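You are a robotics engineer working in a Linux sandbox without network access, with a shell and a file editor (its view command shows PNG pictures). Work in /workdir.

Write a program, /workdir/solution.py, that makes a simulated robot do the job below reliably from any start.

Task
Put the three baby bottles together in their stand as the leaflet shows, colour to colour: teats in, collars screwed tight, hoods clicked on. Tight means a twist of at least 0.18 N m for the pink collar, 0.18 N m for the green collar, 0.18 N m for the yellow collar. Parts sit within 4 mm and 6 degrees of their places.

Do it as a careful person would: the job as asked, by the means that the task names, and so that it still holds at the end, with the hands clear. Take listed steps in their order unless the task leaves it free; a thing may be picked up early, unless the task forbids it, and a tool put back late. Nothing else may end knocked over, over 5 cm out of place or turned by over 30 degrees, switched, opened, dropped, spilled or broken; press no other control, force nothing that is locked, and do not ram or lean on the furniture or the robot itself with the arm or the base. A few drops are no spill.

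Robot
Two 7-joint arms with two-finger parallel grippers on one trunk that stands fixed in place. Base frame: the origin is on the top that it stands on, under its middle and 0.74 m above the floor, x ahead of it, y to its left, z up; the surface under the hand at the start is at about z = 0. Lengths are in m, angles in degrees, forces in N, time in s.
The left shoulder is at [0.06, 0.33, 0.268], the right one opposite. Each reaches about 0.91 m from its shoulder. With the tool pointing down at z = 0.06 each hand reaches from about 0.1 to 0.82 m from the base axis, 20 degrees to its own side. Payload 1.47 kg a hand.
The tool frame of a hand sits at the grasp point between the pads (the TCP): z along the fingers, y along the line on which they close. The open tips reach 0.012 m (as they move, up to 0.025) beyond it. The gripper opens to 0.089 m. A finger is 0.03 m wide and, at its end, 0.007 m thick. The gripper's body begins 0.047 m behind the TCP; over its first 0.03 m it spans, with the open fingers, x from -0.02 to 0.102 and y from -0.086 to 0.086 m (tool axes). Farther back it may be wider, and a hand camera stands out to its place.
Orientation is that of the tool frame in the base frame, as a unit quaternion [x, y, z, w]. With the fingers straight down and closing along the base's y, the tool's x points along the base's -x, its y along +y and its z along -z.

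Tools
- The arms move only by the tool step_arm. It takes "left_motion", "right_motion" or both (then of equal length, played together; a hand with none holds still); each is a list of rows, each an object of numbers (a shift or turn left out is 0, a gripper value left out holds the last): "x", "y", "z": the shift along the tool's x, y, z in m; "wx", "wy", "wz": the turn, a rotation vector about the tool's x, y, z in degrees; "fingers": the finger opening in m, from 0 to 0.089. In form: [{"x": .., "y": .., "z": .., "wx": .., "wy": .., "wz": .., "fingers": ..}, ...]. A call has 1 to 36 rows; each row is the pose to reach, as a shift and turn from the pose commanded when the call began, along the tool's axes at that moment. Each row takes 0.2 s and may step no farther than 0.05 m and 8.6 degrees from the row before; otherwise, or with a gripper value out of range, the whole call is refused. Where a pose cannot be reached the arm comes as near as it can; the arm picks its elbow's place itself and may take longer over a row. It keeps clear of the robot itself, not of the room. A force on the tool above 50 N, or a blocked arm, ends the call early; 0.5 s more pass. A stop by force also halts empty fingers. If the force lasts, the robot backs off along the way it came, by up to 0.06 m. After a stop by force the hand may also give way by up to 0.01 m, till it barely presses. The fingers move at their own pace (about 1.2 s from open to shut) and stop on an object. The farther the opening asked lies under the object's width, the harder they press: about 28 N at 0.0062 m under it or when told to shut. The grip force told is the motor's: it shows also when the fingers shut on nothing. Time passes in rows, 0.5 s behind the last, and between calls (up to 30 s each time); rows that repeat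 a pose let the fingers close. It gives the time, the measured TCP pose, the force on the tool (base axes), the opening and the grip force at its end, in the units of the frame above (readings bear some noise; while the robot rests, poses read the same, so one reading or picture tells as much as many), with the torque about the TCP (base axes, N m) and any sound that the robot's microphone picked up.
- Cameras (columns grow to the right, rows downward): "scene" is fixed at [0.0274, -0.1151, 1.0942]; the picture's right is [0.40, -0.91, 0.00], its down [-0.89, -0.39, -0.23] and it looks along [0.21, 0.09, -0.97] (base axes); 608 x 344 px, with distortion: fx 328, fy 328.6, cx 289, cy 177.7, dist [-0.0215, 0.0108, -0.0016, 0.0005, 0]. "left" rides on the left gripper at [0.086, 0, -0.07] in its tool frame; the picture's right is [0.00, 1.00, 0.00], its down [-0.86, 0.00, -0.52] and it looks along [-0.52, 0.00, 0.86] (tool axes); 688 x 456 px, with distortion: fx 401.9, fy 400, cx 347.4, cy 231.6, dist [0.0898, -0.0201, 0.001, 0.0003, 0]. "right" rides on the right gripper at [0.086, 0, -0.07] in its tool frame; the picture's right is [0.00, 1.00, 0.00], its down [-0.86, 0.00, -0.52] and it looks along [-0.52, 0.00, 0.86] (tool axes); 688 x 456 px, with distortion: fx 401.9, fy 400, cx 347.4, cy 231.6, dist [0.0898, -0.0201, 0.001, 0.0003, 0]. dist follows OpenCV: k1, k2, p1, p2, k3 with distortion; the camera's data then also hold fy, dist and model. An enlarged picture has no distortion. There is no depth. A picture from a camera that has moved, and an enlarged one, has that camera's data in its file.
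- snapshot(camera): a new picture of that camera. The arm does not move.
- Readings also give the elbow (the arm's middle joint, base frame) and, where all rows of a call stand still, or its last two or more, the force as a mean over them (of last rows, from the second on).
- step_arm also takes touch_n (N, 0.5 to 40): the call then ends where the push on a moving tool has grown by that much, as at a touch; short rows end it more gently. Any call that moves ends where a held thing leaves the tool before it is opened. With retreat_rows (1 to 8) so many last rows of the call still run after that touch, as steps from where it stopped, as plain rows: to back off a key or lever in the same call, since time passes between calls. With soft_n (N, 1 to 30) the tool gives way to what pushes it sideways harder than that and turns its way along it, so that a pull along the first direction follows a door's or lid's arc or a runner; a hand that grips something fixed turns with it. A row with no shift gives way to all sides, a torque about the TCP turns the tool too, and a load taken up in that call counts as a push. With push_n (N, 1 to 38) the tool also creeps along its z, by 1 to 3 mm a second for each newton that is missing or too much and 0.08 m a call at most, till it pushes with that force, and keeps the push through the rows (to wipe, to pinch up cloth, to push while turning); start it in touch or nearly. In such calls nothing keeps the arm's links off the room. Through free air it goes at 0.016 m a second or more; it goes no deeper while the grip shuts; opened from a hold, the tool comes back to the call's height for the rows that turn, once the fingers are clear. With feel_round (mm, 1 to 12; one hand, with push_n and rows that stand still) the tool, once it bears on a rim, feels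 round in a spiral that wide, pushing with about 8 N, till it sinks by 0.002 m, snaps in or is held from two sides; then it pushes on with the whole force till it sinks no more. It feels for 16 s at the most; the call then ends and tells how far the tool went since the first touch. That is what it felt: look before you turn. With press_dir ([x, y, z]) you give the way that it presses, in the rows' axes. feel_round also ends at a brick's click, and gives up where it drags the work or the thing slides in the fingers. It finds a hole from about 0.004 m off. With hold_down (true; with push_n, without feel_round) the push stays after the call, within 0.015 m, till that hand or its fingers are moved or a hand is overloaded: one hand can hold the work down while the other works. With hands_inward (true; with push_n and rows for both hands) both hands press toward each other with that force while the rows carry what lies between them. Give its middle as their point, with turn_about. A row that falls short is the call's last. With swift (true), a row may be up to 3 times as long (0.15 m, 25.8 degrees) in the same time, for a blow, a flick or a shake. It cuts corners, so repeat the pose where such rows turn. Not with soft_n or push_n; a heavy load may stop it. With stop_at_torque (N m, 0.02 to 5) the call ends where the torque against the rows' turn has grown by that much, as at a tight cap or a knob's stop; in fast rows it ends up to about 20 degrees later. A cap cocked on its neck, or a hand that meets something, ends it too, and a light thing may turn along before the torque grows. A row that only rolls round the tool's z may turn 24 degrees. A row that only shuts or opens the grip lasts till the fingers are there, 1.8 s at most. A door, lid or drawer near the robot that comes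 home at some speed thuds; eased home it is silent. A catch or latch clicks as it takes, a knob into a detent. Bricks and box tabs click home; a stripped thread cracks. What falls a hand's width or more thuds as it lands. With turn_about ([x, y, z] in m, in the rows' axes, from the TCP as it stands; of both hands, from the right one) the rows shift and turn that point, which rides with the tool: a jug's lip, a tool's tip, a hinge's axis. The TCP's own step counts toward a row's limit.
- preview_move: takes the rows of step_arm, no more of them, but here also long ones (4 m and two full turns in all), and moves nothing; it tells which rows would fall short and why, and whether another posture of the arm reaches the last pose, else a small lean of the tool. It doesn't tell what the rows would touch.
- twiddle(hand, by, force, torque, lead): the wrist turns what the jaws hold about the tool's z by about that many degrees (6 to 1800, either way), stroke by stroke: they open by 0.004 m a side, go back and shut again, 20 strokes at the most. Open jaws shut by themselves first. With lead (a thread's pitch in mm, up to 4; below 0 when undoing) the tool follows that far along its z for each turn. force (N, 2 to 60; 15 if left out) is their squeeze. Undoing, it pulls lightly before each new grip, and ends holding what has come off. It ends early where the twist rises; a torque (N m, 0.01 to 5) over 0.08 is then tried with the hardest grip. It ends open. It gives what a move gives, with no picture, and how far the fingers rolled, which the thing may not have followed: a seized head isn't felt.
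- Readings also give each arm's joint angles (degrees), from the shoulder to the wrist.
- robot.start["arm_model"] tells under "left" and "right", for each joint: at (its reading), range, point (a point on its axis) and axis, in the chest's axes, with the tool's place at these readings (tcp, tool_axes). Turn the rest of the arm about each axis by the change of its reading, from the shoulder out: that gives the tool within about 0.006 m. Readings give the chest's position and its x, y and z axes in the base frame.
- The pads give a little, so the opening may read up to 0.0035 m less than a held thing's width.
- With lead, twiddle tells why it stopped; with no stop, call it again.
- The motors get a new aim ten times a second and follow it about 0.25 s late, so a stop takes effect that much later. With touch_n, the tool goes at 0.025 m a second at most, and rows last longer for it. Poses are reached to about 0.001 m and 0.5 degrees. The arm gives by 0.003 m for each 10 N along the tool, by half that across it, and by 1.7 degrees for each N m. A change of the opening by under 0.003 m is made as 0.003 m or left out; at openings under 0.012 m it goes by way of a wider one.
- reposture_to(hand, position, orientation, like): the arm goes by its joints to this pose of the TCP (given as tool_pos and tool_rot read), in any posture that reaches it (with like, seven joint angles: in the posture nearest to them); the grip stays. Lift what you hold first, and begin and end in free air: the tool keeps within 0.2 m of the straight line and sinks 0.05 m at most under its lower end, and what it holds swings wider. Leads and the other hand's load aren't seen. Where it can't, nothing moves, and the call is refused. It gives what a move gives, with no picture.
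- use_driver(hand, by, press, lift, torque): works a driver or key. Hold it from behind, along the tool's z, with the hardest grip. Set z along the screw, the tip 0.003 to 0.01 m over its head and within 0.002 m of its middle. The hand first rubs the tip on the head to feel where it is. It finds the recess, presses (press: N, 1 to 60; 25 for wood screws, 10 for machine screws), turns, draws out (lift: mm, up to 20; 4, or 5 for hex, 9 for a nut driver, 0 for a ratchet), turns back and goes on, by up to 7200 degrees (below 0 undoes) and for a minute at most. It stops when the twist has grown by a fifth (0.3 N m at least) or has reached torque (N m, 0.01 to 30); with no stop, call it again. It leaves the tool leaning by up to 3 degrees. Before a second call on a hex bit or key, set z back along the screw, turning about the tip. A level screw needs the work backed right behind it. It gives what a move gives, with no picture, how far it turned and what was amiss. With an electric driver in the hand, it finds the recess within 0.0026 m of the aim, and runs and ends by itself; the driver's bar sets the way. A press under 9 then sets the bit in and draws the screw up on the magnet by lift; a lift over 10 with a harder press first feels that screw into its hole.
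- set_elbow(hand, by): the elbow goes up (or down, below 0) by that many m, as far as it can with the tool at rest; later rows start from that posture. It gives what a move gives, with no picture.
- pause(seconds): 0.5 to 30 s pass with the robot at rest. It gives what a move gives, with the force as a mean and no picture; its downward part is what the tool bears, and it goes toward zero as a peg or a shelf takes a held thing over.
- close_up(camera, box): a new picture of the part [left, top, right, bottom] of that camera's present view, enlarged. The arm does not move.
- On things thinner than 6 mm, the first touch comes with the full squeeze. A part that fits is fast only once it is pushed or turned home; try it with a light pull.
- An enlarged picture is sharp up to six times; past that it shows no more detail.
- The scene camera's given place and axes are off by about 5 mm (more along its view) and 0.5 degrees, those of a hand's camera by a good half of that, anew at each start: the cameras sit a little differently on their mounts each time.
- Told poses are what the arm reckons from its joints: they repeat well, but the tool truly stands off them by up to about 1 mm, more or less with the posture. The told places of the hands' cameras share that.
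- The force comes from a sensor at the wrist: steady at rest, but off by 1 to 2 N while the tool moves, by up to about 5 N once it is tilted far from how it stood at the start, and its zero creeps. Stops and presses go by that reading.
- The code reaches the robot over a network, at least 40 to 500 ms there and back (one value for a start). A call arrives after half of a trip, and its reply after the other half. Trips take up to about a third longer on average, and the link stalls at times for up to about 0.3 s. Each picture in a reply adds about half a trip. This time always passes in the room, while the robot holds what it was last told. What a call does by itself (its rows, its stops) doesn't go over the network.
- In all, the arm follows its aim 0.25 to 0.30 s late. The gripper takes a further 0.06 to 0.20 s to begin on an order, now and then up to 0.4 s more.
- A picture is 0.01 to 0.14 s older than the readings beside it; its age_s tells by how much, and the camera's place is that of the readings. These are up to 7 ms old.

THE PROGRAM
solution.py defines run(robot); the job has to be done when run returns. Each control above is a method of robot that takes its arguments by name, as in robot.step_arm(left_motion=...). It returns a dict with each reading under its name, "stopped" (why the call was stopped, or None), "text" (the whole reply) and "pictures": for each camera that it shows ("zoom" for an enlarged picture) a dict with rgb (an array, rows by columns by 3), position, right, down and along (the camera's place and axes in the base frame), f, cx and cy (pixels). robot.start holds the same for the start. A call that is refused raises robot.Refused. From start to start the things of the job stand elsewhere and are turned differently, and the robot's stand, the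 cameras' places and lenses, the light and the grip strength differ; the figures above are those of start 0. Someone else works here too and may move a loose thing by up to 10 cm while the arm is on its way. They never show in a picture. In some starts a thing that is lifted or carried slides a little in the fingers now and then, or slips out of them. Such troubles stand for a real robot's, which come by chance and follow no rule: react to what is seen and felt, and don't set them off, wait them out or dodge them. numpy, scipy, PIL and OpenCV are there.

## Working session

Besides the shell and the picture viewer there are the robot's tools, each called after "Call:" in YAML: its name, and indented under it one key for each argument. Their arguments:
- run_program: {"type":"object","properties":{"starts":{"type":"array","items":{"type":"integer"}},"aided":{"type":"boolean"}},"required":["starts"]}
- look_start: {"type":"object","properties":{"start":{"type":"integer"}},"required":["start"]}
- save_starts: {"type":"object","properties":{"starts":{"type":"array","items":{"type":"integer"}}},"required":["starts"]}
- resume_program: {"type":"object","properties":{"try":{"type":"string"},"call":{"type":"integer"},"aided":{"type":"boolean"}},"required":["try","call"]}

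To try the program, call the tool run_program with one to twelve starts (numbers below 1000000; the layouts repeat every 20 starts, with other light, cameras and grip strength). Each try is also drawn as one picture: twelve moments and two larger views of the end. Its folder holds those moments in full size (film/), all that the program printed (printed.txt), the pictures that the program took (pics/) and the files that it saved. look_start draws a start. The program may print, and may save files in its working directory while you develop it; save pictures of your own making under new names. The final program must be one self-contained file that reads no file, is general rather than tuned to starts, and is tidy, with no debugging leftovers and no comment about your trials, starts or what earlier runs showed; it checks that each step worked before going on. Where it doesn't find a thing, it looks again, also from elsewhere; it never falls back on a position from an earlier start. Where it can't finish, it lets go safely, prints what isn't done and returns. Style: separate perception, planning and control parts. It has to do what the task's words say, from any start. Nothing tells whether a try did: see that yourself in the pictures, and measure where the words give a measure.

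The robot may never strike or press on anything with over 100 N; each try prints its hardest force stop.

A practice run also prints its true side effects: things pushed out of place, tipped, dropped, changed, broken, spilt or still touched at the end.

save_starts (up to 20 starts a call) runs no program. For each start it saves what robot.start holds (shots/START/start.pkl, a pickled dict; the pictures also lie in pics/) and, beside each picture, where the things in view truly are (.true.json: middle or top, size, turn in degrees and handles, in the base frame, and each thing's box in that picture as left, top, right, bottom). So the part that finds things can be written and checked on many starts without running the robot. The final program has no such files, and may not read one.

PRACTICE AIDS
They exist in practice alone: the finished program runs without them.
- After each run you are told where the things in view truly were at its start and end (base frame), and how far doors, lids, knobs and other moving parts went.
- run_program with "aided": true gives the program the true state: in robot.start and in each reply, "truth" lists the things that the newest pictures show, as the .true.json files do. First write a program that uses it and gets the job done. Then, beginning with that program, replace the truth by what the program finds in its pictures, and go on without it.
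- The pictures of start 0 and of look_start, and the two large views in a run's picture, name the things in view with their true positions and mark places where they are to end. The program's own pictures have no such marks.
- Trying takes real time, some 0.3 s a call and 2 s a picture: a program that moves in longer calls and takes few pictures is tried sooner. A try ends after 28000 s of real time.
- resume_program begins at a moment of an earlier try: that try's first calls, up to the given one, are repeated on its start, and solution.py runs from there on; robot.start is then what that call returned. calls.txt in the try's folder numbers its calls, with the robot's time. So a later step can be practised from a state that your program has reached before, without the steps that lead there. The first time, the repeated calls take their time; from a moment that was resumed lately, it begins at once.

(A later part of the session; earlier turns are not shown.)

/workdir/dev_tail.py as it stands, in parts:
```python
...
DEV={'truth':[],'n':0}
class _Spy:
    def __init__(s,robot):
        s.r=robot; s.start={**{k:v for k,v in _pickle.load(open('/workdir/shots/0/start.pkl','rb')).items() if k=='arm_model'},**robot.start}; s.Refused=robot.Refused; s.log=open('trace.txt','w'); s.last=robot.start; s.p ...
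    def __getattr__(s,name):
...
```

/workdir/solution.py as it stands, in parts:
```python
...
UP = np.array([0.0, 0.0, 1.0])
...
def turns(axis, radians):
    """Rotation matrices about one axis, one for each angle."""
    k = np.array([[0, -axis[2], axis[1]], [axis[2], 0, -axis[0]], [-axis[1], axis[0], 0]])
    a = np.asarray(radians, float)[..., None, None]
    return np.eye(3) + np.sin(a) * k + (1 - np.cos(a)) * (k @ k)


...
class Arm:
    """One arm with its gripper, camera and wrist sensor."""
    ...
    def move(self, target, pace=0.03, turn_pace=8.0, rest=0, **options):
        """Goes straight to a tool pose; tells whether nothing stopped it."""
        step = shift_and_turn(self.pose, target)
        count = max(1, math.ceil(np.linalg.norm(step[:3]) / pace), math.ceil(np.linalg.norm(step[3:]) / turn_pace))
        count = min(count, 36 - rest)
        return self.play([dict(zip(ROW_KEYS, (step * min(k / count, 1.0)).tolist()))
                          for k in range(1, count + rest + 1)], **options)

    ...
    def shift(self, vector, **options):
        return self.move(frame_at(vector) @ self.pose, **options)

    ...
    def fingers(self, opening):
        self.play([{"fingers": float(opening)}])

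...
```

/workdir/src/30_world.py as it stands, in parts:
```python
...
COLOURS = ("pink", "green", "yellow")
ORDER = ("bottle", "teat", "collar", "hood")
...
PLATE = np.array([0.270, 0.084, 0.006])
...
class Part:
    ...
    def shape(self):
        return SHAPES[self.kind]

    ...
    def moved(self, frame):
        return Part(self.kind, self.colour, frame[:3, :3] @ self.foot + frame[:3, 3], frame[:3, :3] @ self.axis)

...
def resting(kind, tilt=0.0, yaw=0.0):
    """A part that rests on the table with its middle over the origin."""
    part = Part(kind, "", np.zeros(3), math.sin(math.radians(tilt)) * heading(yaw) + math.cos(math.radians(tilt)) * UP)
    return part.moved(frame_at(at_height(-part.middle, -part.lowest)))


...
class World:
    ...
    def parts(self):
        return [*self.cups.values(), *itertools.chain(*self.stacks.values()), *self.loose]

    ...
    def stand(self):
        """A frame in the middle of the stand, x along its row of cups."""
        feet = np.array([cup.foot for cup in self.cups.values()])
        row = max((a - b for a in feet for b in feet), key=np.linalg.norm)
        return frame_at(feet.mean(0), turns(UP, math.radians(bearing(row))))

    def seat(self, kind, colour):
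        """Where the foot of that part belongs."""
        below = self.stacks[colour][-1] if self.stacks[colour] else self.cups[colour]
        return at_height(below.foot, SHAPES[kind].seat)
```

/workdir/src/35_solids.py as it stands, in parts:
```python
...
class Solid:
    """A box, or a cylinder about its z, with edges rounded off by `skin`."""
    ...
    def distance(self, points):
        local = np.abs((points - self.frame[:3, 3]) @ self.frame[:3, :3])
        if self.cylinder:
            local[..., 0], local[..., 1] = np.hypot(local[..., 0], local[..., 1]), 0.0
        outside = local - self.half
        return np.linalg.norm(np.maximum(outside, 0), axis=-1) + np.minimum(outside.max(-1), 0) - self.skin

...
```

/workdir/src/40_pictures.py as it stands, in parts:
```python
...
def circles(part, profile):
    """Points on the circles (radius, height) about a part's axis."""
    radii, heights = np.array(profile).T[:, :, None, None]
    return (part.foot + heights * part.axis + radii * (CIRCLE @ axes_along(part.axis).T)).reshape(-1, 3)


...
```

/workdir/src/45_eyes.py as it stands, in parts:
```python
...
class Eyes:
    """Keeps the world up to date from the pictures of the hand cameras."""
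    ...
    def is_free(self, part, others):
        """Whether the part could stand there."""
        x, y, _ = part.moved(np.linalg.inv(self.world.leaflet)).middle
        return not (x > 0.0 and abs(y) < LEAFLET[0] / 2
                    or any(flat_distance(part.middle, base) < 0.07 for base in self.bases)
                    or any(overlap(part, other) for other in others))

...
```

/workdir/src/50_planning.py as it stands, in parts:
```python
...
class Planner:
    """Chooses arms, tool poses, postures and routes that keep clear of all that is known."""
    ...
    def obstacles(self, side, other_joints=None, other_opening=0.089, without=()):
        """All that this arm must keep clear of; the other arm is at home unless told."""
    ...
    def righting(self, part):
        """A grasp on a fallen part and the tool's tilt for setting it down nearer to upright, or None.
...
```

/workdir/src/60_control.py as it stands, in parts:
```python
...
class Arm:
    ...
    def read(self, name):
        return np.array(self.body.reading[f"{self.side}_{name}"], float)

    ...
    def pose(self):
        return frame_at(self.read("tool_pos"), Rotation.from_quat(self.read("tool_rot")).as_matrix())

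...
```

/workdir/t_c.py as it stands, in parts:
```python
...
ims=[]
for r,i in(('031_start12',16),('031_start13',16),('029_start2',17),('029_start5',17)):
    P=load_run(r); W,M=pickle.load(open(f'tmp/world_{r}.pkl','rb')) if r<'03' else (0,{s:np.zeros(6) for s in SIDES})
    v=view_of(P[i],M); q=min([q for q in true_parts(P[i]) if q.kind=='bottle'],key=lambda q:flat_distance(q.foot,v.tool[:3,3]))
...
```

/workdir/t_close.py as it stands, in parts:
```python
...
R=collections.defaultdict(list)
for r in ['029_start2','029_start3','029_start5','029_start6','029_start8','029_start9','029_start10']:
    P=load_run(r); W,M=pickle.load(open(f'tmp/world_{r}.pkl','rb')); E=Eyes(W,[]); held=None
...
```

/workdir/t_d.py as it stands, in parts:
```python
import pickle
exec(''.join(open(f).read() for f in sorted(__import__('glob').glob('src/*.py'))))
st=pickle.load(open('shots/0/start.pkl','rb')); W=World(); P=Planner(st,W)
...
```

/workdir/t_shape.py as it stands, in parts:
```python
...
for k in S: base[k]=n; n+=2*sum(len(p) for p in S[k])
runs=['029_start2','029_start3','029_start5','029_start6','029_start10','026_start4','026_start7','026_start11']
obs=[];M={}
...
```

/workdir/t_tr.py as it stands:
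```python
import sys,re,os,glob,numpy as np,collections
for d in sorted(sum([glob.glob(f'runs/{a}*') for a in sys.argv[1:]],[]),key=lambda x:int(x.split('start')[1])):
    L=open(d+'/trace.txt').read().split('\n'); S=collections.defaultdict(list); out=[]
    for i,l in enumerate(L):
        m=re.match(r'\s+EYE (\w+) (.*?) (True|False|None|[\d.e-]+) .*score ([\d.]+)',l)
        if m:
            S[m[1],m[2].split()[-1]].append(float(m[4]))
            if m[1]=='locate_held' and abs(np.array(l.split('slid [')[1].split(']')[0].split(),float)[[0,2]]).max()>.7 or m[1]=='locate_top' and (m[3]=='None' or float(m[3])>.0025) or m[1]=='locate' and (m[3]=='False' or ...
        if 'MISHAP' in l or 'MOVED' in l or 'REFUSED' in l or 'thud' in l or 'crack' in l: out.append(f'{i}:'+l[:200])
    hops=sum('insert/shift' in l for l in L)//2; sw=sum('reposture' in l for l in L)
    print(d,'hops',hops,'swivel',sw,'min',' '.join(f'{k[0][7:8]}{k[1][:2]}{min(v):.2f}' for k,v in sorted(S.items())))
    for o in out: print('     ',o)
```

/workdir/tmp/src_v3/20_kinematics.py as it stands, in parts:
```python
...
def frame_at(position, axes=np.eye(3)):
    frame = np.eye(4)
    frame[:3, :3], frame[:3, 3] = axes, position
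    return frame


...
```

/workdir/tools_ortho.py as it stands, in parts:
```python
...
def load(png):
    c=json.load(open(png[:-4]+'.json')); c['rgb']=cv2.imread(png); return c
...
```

View /workdir/runs/036_start109/film.png

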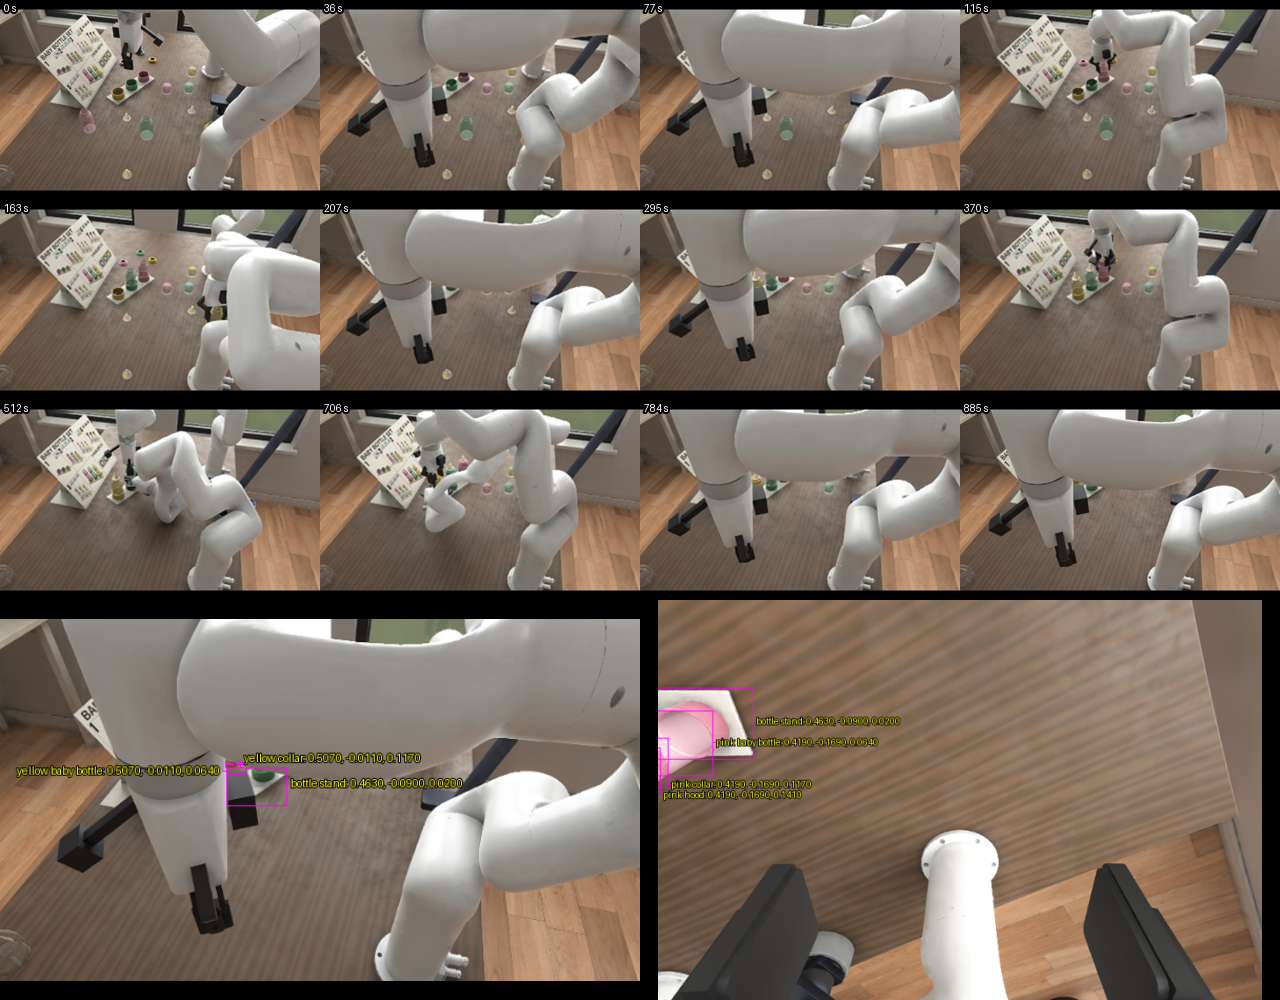

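```bash
cd /workdir; cat > t_right.py <<'E'
import pickle,glob,time,sys
exec(''.join(open(f).read() for f in sorted(glob.glob('src/*.py'))))
np.set_printoptions(precision=3,suppress=True,linewidth=200)
st=pickle.load(open('shots/0/start.pkl','rb')); rng=np.random.default_rng(1)
for kind,tilt in(('bottle',90),('teat',111),('hood',90),('collar',90),('collar',180),('hood',180)):
    out=[]; t=time.time()
    for r in ['029_start2','029_start3','029_start5','029_start6','029_start8','029_start9','029_start10','026_start7']:
        W,_=pickle.load(open(f'tmp/world_{r}.pkl','rb')); P=Planner(st,W); E=Eyes(W,[(.06,.33),(.06,-.33),(0,0)])
        for kk in ORDER[:ORDER.index(kind)]:
            for c,p in zip(COLOURS,[p for p in W.loose if p.kind==kk]):
                c=c if kk=='teat' else p.colour
                W.loose.remove(p); p.foot=W.seat(p.kind,c); W.stacks[c].append(p)
        o=next(p for p in W.loose if p.kind==kind); W.loose.remove(o)
        while 1:
            u=rng.random(); p=resting(kind,tilt,rng.random()*360).moved(frame_at(o.foot*(1-u)+u*W.stand()[:3,3]+np.r_[rng.normal(0,.05,2),0]))
            gap=min(s.distance(circles(p,p.shape.pieces[0])).min() for s in P.obstacles('left')[20:])
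            if E.is_free(p,W.parts()) and gap>0: break
        W.loose.append(p); x=P.righting(p)
        out.append('None(gap%.0f,st%.0f)'%(gap*1000,1000*Solid(W.stand(), PLATE * (0.5, 0.5, 1.0)).distance(p.middle)) if not x else '%s%d>%d(%.1f)'%(x[0].side[0],round(math.degrees(math.atan2(-x[0].pose[2,0],-x[0].pose[2,2]))),x[1],x[0].cost))
    print(kind,tilt,'%.0fs'%(time.time()-t),*out,flush=True)
E
timeout 550 python3 t_right.py
```

```text
bottle 90 6s None(gap14,st36) l20>20(1.6) l30>-60(1.5) r-55>35(1.8) l20>20(1.7) l40>-50(1.6) l35>-55(2.2) l25>-65(1.6)
teat 111 8s l30>-60(1.7) l-60>30(2.7) None(gap8,st49) l-55>35(1.9) l-60>30(2.2) l25>-65(2.0) l-60>30(1.6) None(gap4,st9)
hood 90 14s r-50>40(2.0) r30>-60(2.4) r30>-60(2.0) r-60>30(2.1) r-60>30(1.8) l0>0(1.4) r-60>30(1.8) r-60>30(2.0)
collar 90 7s l-50>40(2.2) l-40>-40(2.2) None(gap5,st209) l-60>30(1.6) r-60>30(2.1) r-60>30(1.7) None(gap26,st51) r0>0(1.4)
collar 180 37s l40>-75(1.5) r40>-75(1.8) r40>-75(1.4) l40>-75(1.8) r40>-75(1.3) r40>-75(1.4) r40>-75(1.4) r40>-75(1.3)
hood 180 27s l-60>30(2.6) l-55>35(1.6) l-55>35(1.4) r40>-50(1.5) r-55>35(1.4) l-55>35(1.7) r-55>35(1.5) r-55>35(1.5)
```

```bash
cd /workdir; cat > exp_drop.py <<'E'

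# injected drops (development only)
_sweep=Arm.sweep
DROP={'left':{'bottle':1,'teat':1,'collar':1,'hood':1},'rng':None,'tilt':(10,45)}
def _sw(self,poses):
    import inspect
    who=[x.function for x in inspect.stack(0)[1:7]]
    if DROP['rng'] is None: DROP['rng']=np.random.default_rng(int(abs(DEV['spy'].start['left_tool_pos'][0]*1e4+DEV['spy'].start['right_tool_pos'][1]*1e5)))
    rng=DROP['rng']
    if self.held and 'fit' in who and 'put_down' not in who and DROP['left'].get(self.held.kind,0)>0 and rng.random()<0.6:
        DROP['left'][self.held.kind]-=1
        k=max(2,int(len(poses)*rng.uniform(0.1,0.85)))
        _sweep(self,poses[:k])
        t=rng.uniform(*DROP['tilt'])*rng.choice([-1,1])
        self.shift(0.02*UP)
        self.move(self.pose@frame_at(np.zeros(3),turns((0,1,0),math.radians(t))))
        print('   INJECT',self.held,'tilt %.0f'%t,self.held.moved(self.pose).foot.round(3),file=DEV['spy'].log)
        self.fingers(self.opening+0.02)
        return False
    return _sweep(self,poses)
Arm.sweep=_sw
E
sed -i "s/if 'MISHAP' in l or/if 'INJECT' in l or 'FOUND' in l and i>200 or 'MISHAP' in l or/" t_tr.py
cat src/*.py dev_tail.py exp_drop.py > solution.py; python3 -m py_compile solution.py
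```

```text
(no output)
```

Call:
run_program:
  starts: [18,3,5]
  aided: true

```text
start 18: the program ran to its end; ended at 2373 s after 1174 calls; force stops 0; side effects: none; picture: runs/037_start18/film.png
truly, at the start (base frame, m): bottle stand middle [0.474, -0.029, 0.02], turned -178.0 degrees; pink baby bottle middle [0.25, 0.301, 0.056], turned -96.0 degrees; teat middle [0.411, 0.221, 0.019], turned -100.0 degrees; green baby bottle middle [0.143, 0.243, 0.056], turned -108.0 degrees; teat middle [0.374, 0.316, 0.019], turned 176.0 degrees; yellow baby bottle middle [0.238, 0.107, 0.056], turned -148.0 degrees; teat middle [0.315, 0.145, 0.019], turned -60.0 degrees; pink collar middle [0.244, 0.002, 0.009], turned -42.0 degrees; pink hood middle [0.316, -0.441, 0.023], turned -178.0 degrees; green collar middle [0.368, -0.238, 0.009], turned 93.0 degrees; green hood middle [0.558, -0.485, 0.023], turned -138.0 degrees; yellow collar middle [0.525, -0.258, 0.009], turned -137.0 degrees; yellow hood middle [0.465, -0.133, 0.023], turned 25.0 degrees; leaflet middle [0.73, -0.015, 0.133], turned -91.0 degrees
truly, at the end (base frame, m): bottle stand middle [0.474, -0.029, 0.02], turned -178.0 degrees; pink baby bottle middle [0.277, 0.266, 0.026], turned -11.0 degrees; teat middle [0.411, 0.221, 0.019], turned -100.0 degrees; green baby bottle middle [0.141, 0.244, 0.056], turned -109.0 degrees; teat middle [0.374, 0.316, 0.019], turned 176.0 degrees; yellow baby bottle middle [0.238, 0.107, 0.056], turned -148.0 degrees; teat middle [0.315, 0.145, 0.019], turned -60.0 degrees; pink collar middle [0.244, 0.002, 0.009], turned -42.0 degrees; pink hood middle [0.316, -0.441, 0.023], turned -178.0 degrees; green collar middle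 [0.368, -0.238, 0.009], turned 93.0 degrees; green hood middle [0.558, -0.485, 0.023], turned -138.0 degrees; yellow collar middle [0.525, -0.258, 0.009], turned -137.0 degrees; yellow hood middle [0.465, -0.133, 0.023], turned 25.0 degrees
Trouble with the pink bottle: the pink bottle slipped out of the fingers.
Trouble with the pink bottle: the pink bottle slipped out of the fingers.
Not done: fit the pink bottle, fit the green bottle, fit the yellow bottle, fit the pink teat, fit the green teat, fit the yellow teat, fit the pink collar, fasten the pink collar, fit the green collar, fasten the green collar, fit the yellow collar, fasten the yellow collar, fit the pink hood, fasten the pink hood, fit the green hood, fasten the green hood, fit the yellow hood, fasten the yellow hood.

start 3: the program ran to its end; ended at 1499 s after 835 calls; force stops 0; side effects: none; picture: runs/037_start3/film.png
truly, at the start (base frame, m): bottle stand middle [0.365, 0.131, 0.02], turned -90.0 degrees; pink baby bottle middle [0.467, 0.199, 0.056], turned -160.0 degrees; teat middle [0.058, 0.227, 0.019], turned 106.0 degrees; green baby bottle middle [0.399, 0.458, 0.056], turned -149.0 degrees; teat middle [0.199, 0.11, 0.019], turned 8.0 degrees; yellow baby bottle middle [0.228, 0.353, 0.056], turned 108.0 degrees; teat middle [0.289, 0.464, 0.019], turned 92.0 degrees; pink collar middle [0.265, 0.245, 0.009], turned -148.0 degrees; pink hood middle [0.114, -0.1, 0.023], turned -153.0 degrees; green collar middle [0.373, -0.165, 0.009], turned -130.0 degrees; green hood middle [0.228, -0.038, 0.023], turned 109.0 degrees; yellow collar middle [0.467, 0.103, 0.009], turned 20.0 degrees; yellow hood middle [0.332, -0.072, 0.023], turned -76.0 degrees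; leaflet middle [0.646, 0.077, 0.133], turned -99.0 degrees
truly, at the end (base frame, m): bottle stand middle [0.366, 0.131, 0.02], turned -90.0 degrees; pink baby bottle middle [0.365, 0.222, 0.064], turned -159.0 degrees; teat middle [0.367, 0.13, 0.135], turned 156.0 degrees; green baby bottle middle [0.366, 0.13, 0.064], turned 139.0 degrees; teat middle [0.365, 0.221, 0.135], turned 26.0 degrees; yellow baby bottle middle [0.367, 0.042, 0.064], turned 37.0 degrees; teat middle [0.368, 0.042, 0.135], turned 11.0 degrees; pink collar middle [0.365, 0.222, 0.117], turned 151.0 degrees; pink hood middle [0.365, 0.222, 0.141], turned -173.0 degrees; green collar middle [0.366, 0.13, 0.117], turned 28.0 degrees; green hood middle [0.366, 0.13, 0.141], turned 140.0 degrees; yellow collar middle [0.367, 0.042, 0.117], turned 136.0 degrees; yellow hood middle [0.367, 0.042, 0.141], turned -39.0 degrees
Trouble with the pink teat: the teat slipped out of the fingers.
Trouble with the pink collar: the pink collar slipped out of the fingers.
Trouble with the pink collar: the right arm does not get through.
The pink collar is tight: 0.32 N m after 571 degrees.
The green collar is tight: 0.47 N m after 584 degrees.
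The yellow collar is tight: 0.50 N m after 573 degrees.
Trouble with the yellow hood: the yellow hood slipped out of the fingers.
All three bottles are put together.

start 5: the program ran to its end; ended at 320 s after 174 calls; force stops 0; side effects: none; picture: runs/037_start5/film.png
truly, at the start (base frame, m): bottle stand middle [0.444, 0.024, 0.02], turned -8.0 degrees; pink baby bottle middle [0.338, 0.42, 0.056], turned 4.0 degrees; teat middle [0.153, 0.208, 0.019], turned 95.0 degrees; green baby bottle middle [0.326, 0.313, 0.056], turned -167.0 degrees; teat middle [0.253, 0.035, 0.019], turned 126.0 degrees; yellow baby bottle middle [0.635, 0.333, 0.056], turned 104.0 degrees; teat middle [0.23, 0.28, 0.019], turned 133.0 degrees; pink collar middle [0.35, -0.211, 0.009], turned 113.0 degrees; pink hood middle [0.267, -0.102, 0.023], turned -49.0 degrees; green collar middle [0.457, -0.31, 0.009], turned -112.0 degrees; green hood middle [0.354, 0.149, 0.023], turned 49.0 degrees; yellow collar middle [0.214, -0.252, 0.009], turned -108.0 degrees; yellow hood middle [0.139, 0.039, 0.023], turned -18.0 degrees
truly, at the end (base frame, m): bottle stand middle [0.444, 0.024, 0.02], turned -8.0 degrees; pink baby bottle middle [0.591, 0.309, 0.026], turned -139.0 degrees; teat middle [0.153, 0.208, 0.019], turned 95.0 degrees; green baby bottle middle [0.326, 0.313, 0.056], turned -167.0 degrees; teat middle [0.253, 0.035, 0.019], turned 126.0 degrees; yellow baby bottle middle [0.637, 0.335, 0.056], turned 105.0 degrees; teat middle [0.23, 0.28, 0.019], turned 133.0 degrees; pink collar middle [0.35, -0.211, 0.009], turned 113.0 degrees; pink hood middle [0.267, -0.102, 0.023], turned -49.0 degrees; green collar middle [0.457, -0.31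, 0.009], turned -112.0 degrees; green hood middle [0.352, 0.149, 0.023], turned 49.0 degrees; yellow collar middle [0.214, -0.252, 0.009], turned -108.0 degrees; yellow hood middle [0.139, 0.039, 0.023], turned -18.0 degrees
Trouble with the pink bottle: the pink bottle slipped out of the fingers.
Trouble with the pink bottle: no hand can take the pink bottle where it has to go.
Trouble with the pink bottle: no hand can take the pink bottle where it has to go.
Trouble with the pink bottle: no hand can take the pink bottle where it has to go.
Trouble with the pink bottle: no hand can take the pink bottle where it has to go.
Trouble with the pink bottle: no hand can take the pink bottle where it has to go.
Not done: fit the pink bottle, fit the green bottle, fit the yellow bottle, fit the pink teat, fit the green teat, fit the yellow teat, fit the pink collar, fasten the pink collar, fit the green collar, fasten the green collar, fit the yellow collar, fasten the yellow collar, fit the pink hood, fasten the pink hood, fit the green hood, fasten the green hood, fit the yellow hood, fasten the yellow hood.
```

```bash
cd /workdir; python3 t_tr.py 037 | cut -c1-210 | head -90; grep -n CANDS runs/037_start18/trace.txt | head -3 | cut -c1-400
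```

```text
runs/037_start3 hops 1 swivel 40 min bo0.82 co0.78 ho0.66 te0.73 hbo0.84 hco0.87 hho0.87 hte0.49 tbo0.64 tco0.79 tcu0.87 tho0.85 tte0.77
      109: locate_held green bottle None slid [-0.4  0.1  2.3] ax [-0.007  0.    -1.   ] score 0.86  err [-1.2  0. ] z 0.0942/0.096 tilt 0
      140: locate_held yellow bottle None slid [-0.3  0.1  1.2] ax [-0.206  0.    -0.978] score 0.84  err [-0.6  1.2] z 0.0970/0.098 tilt 0
      179:   INJECT teat tilt 29 [0.213 0.134 0.169]
      180:130 _tr/travel/_sw/fingers r [0.207, 0.1175, 0.1977] y-110 F [0.02, -0.24, 1.11] T 0.02 o 0.04 0.0   thud 
      181:   MISHAP ('the teat slipped out of the fingers',)
      218:   FOUND [('teat', [0.277, 0.146, 0.018], [-0.57, 0.74, -0.36])] unseen []
      291:   FOUND [('teat', [0.155, 0.166, -0.0], [-0.0, 0.0, 1.0])] unseen []
      407:   MOVED pink collar [0.294, 0.237, 0.225] [0.298, 0.239, 0.226] -137.0 13
      408:   INJECT pink collar tilt 14 [0.299 0.24  0.218]
      409:294 _tr/travel/_sw/fingers r [0.2949, 0.2378, 0.2412] y-149 F [-0.47, 0.72, 0.28] T -0.04 o 0.0707 0.0   thud 
      410:   MOVED pink collar [0.298, 0.239, 0.226] [0.346, 0.286, 0.014] 127.0 162
      411:   MISHAP ('the pink collar slipped out of the fingers',)
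      414:   MOVED pink collar [0.346, 0.286, 0.014] [0.351, 0.287, 0.009] 125.0 179
      449:   FOUND [('pink collar', [0.35, 0.287, 0.017], [0.0, -0.0, -1.0])] unseen []
      476:   MOVED pink collar [0.151, 0.176, 0.045] [0.17, 0.188, 0.009] -32.0 0
      514:   FOUND [('pink collar', [0.169, 0.187, 0.0], [0.0, 0.0, 1.0])] unseen []
      517:REFUSED reposture_to go_above/_tr/travel/swivel/reposture it found no way there; nothing moved {'hand': 'right', 'position': [0.1948, 0.1778, 0.1252], 'orientation': [0.909, -0.416, 0.004, 0.001], 'li
      518:   MISHAP ('reposture_to was refused (it found no way there; nothing moved)',)
      521:   MISHAP ('the right arm does not get through',)
      944:   MOVED yellow hood [0.36, 0.005, 0.232] [0.364, 0.009, 0.233] -66.0 31
      945:   INJECT yellow hood tilt 32 [0.372 0.018 0.214]
      946:727 _tr/travel/_sw/fingers r [0.3598, 0.0049, 0.2429] y-133 F [-1.19, 1.01, 0.46] T -0.13 o 0.0688 0.1   thud 
      947:   MOVED yellow hood [0.364, 0.009, 0.233] [0.312, -0.245, 0.025] 22.0 147
      948:   MISHAP ('the yellow hood slipped out of the fingers',)
      951:   MOVED yellow hood [0.312, -0.245, 0.025] [0.214, -0.248, 0.025] 150.0 98
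      953:   MOVED yellow hood [0.214, -0.248, 0.025] [0.17, -0.171, 0.025] 9.0 100
      955:   MOVED yellow hood [0.17, -0.171, 0.025] [0.167, -0.158, 0.025] 82.0 100
      988:   FOUND [('yellow hood', [0.146, -0.162, 0.025], [0.99, 0.17, -0.0])] unseen []
      994: locate yellow hood True moved 3.8 score 0.81  err [3.9 0.7] z 0.0000/-0.011 tilt 100
      1012:   MOVED yellow hood [0.174, -0.149, 0.032] [0.175, -0.15, 0.026] -70.0 10
      1015:   MOVED yellow hood [0.175, -0.151, 0.026] [0.178, -0.153, 0.023] -69.0 0
      1052:   FOUND [] unseen []
      1057: locate yellow hood True moved 3.9 score 0.94  err [0.5 0.1] z -0.0000/0.000 tilt 0
runs/037_start5 hops 0 swivel 3 min bo0.85
      83:   MOVED pink baby bottle [0.391, 0.124, 0.228] [0.404, 0.116, 0.233] -56.0 40
      84:   INJECT pink bottle tilt 40 [0.433 0.094 0.191]
      85:59 _tr/travel/_sw/fingers l [0.3914, 0.1244, 0.2515] y145 F [0.37, 0.22, -0.24] T 0.04 o 0.0699 0.1   thud 
      86:   MISHAP ('the pink bottle slipped out of the fingers',)
      89:   MOVED pink baby bottle [0.493, 0.225, 0.03] [0.591, 0.309, 0.026] -139.0 90
      125:   MISHAP ('no hand can take the pink bottle where it has to go',)
      160:   MISHAP ('no hand can take the pink bottle where it has to go',)
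      195:   MISHAP ('no hand can take the pink bottle where it has to go',)
      229:   FOUND [] unseen []
      230:   MISHAP ('no hand can take the pink bottle where it has to go',)
      264:   FOUND [] unseen []
      265:   MISHAP ('no hand can take the pink bottle where it has to go',)
runs/037_start18 hops 0 swivel 19 min bo0.54
      79:   INJECT pink bottle tilt -17 [0.319 0.263 0.212]
      80:55 _tr/travel/_sw/fingers r [0.3236, 0.266, 0.2922] y-149 F [0.03, -0.4, 0.39] T 0.0 o 0.07 0.1   thud 
      81:   MOVED pink baby bottle [0.322, 0.265, 0.268] [0.222, 0.23, 0.03] -71.0 92
      82:   MISHAP ('the pink bottle slipped out of the fingers',)
      85:   MOVED pink baby bottle [0.222, 0.23, 0.03] [0.224, 0.233, 0.026] -71.0 90
      146:   MOVED pink baby bottle [0.275, 0.266, 0.038] [0.275, 0.266, 0.026] -10.0 90
      208:   MOVED pink baby bottle [0.275, 0.265, 0.038] [0.275, 0.266, 0.026] -9.0 90
      247:   FOUND [('pink bottle', [0.285, 0.32, 0.026], [-0.16, -0.99, -0.0])] unseen []
      271:   MOVED pink baby bottle [0.275, 0.265, 0.038] [0.275, 0.267, 0.026] -10.0 90
      309:   FOUND [('pink bottle', [0.285, 0.321, 0.026], [-0.17, -0.99, -0.0])] unseen []
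      334:   MOVED pink baby bottle [0.275, 0.266, 0.038] [0.276, 0.266, 0.026] -10.0 90
      373:   FOUND [('pink bottle', [0.285, 0.32, 0.026], [-0.17, -0.99, -0.0])] unseen []
      397:   MOVED pink baby bottle [0.275, 0.266, 0.038] [0.274, 0.266, 0.026] -10.0 91
      436:   FOUND [('pink bottle', [0.285, 0.32, 0.026], [-0.17, -0.99, -0.0])] unseen []
      456:   MOVED pink baby bottle [0.275, 0.265, 0.038] [0.275, 0.265, 0.026] -10.0 90
      495:   FOUND [('pink bottle', [0.285, 0.32, 0.026], [-0.17, -0.99, -0.0])] unseen []
      518:   MOVED pink baby bottle [0.275, 0.266, 0.037] [0.275, 0.266, 0.026] -10.0 90
      557:   FOUND [('pink bottle', [0.285, 0.32, 0.026], [-0.17, -0.99, -0.0])] unseen []
      580:   MOVED pink baby bottle [0.275, 0.265, 0.038] [0.275, 0.266, 0.026] -10.0 90
      619:   FOUND [('pink bottle', [0.285, 0.32, 0.026], [-0.16, -0.99, -0.0])] unseen []
      639:   MOVED pink baby bottle [0.276, 0.266, 0.116] [0.274, 0.265, 0.037] -10.0 90
      643:   MOVED pink baby bottle [0.275, 0.266, 0.038] [0.275, 0.266, 0.026] -10.0 90
      682:   FOUND [('pink bottle', [0.285, 0.32, 0.026], [-0.17, -0.99, -0.0])] unseen []
      708:   MOVED pink baby bottle [0.274, 0.266, 0.038] [0.275, 0.266, 0.026] -10.0 90
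      747:   FOUND [('pink bottle', [0.285, 0.32, 0.026], [-0.17, -0.99, -0.0])] unseen []
      771:   MOVED pink baby bottle [0.274, 0.265, 0.038] [0.274, 0.266, 0.026] -10.0 90
      810:   FOUND [('pink bottle', [0.285, 0.32, 0.026], [-0.17, -0.99, -0.0])] unseen []
      829:   MOVED pink baby bottle [0.275, 0.266, 0.116] [0.275, 0.265, 0.037] -10.0 90
      833:   MOVED pink baby bottle [0.275, 0.265, 0.038] [0.275, 0.266, 0.026] -10.0 90
      872:   FOUND [('pink bottle', [0.285, 0.32, 0.026], [-0.17, -0.99, -0.0])] unseen []
      896:   MOVED pink baby bottle [0.274, 0.266, 0.038] [0.275, 0.266, 0.026] -10.0 90
      935:   FOUND [('pink bottle', [0.285, 0.32, 0.026], [-0.17, -0.99, -0.0])] unseen []
      959:   MOVED pink baby bottle [0.275, 0.266, 0.038] [0.275, 0.266, 0.026] -10.0 90
      998:   FOUND [('pink bottle', [0.285, 0.32, 0.026], [-0.16, -0.99, -0.0])] unseen []
      1018:   MOVED pink baby bottle [0.275, 0.265, 0.116] [0.275, 0.265, 0.037] -10.0 90
      1022:   MOVED pink baby bottle [0.275, 0.266, 0.038] [0.275, 0.266, 0.026] -10.0 90
      1061:   FOUND [('pink bottle', [0.285, 0.32, 0.026], [-0.17, -0.99, -0.0])] unseen []
      1083:   MOVED pink baby bottle [0.275, 0.266, 0.038] [0.275, 0.267, 0.026] -10.0 90
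      1122:   FOUND [('pink bottle', [0.285, 0.32, 0.026], [-0.17, -0.99, -0.0])] unseen []
      1142:   MOVED pink baby bottle [0.275, 0.266, 0.116] [0.275, 0.265, 0.037] -11.0 88
      1147:   MOVED pink baby bottle [0.274, 0.265, 0.038] [0.275, 0.265, 0.028] -11.0 88
      1186:   FOUND [('pink bottle', [0.285, 0.32, 0.026], [-0.16, -0.99, -0.0])] unseen []
120:   CANDS [('0.84', 'bottle', [0.224, 0.232], 90), ('0.60', 'bottle', [0.579, 0.683], 90)]
185:   CANDS [('0.84', 'bottle', [0.275, 0.265], 90)]
247:   CANDS [('0.84', 'bottle', [0.276, 0.265], 90)]
```

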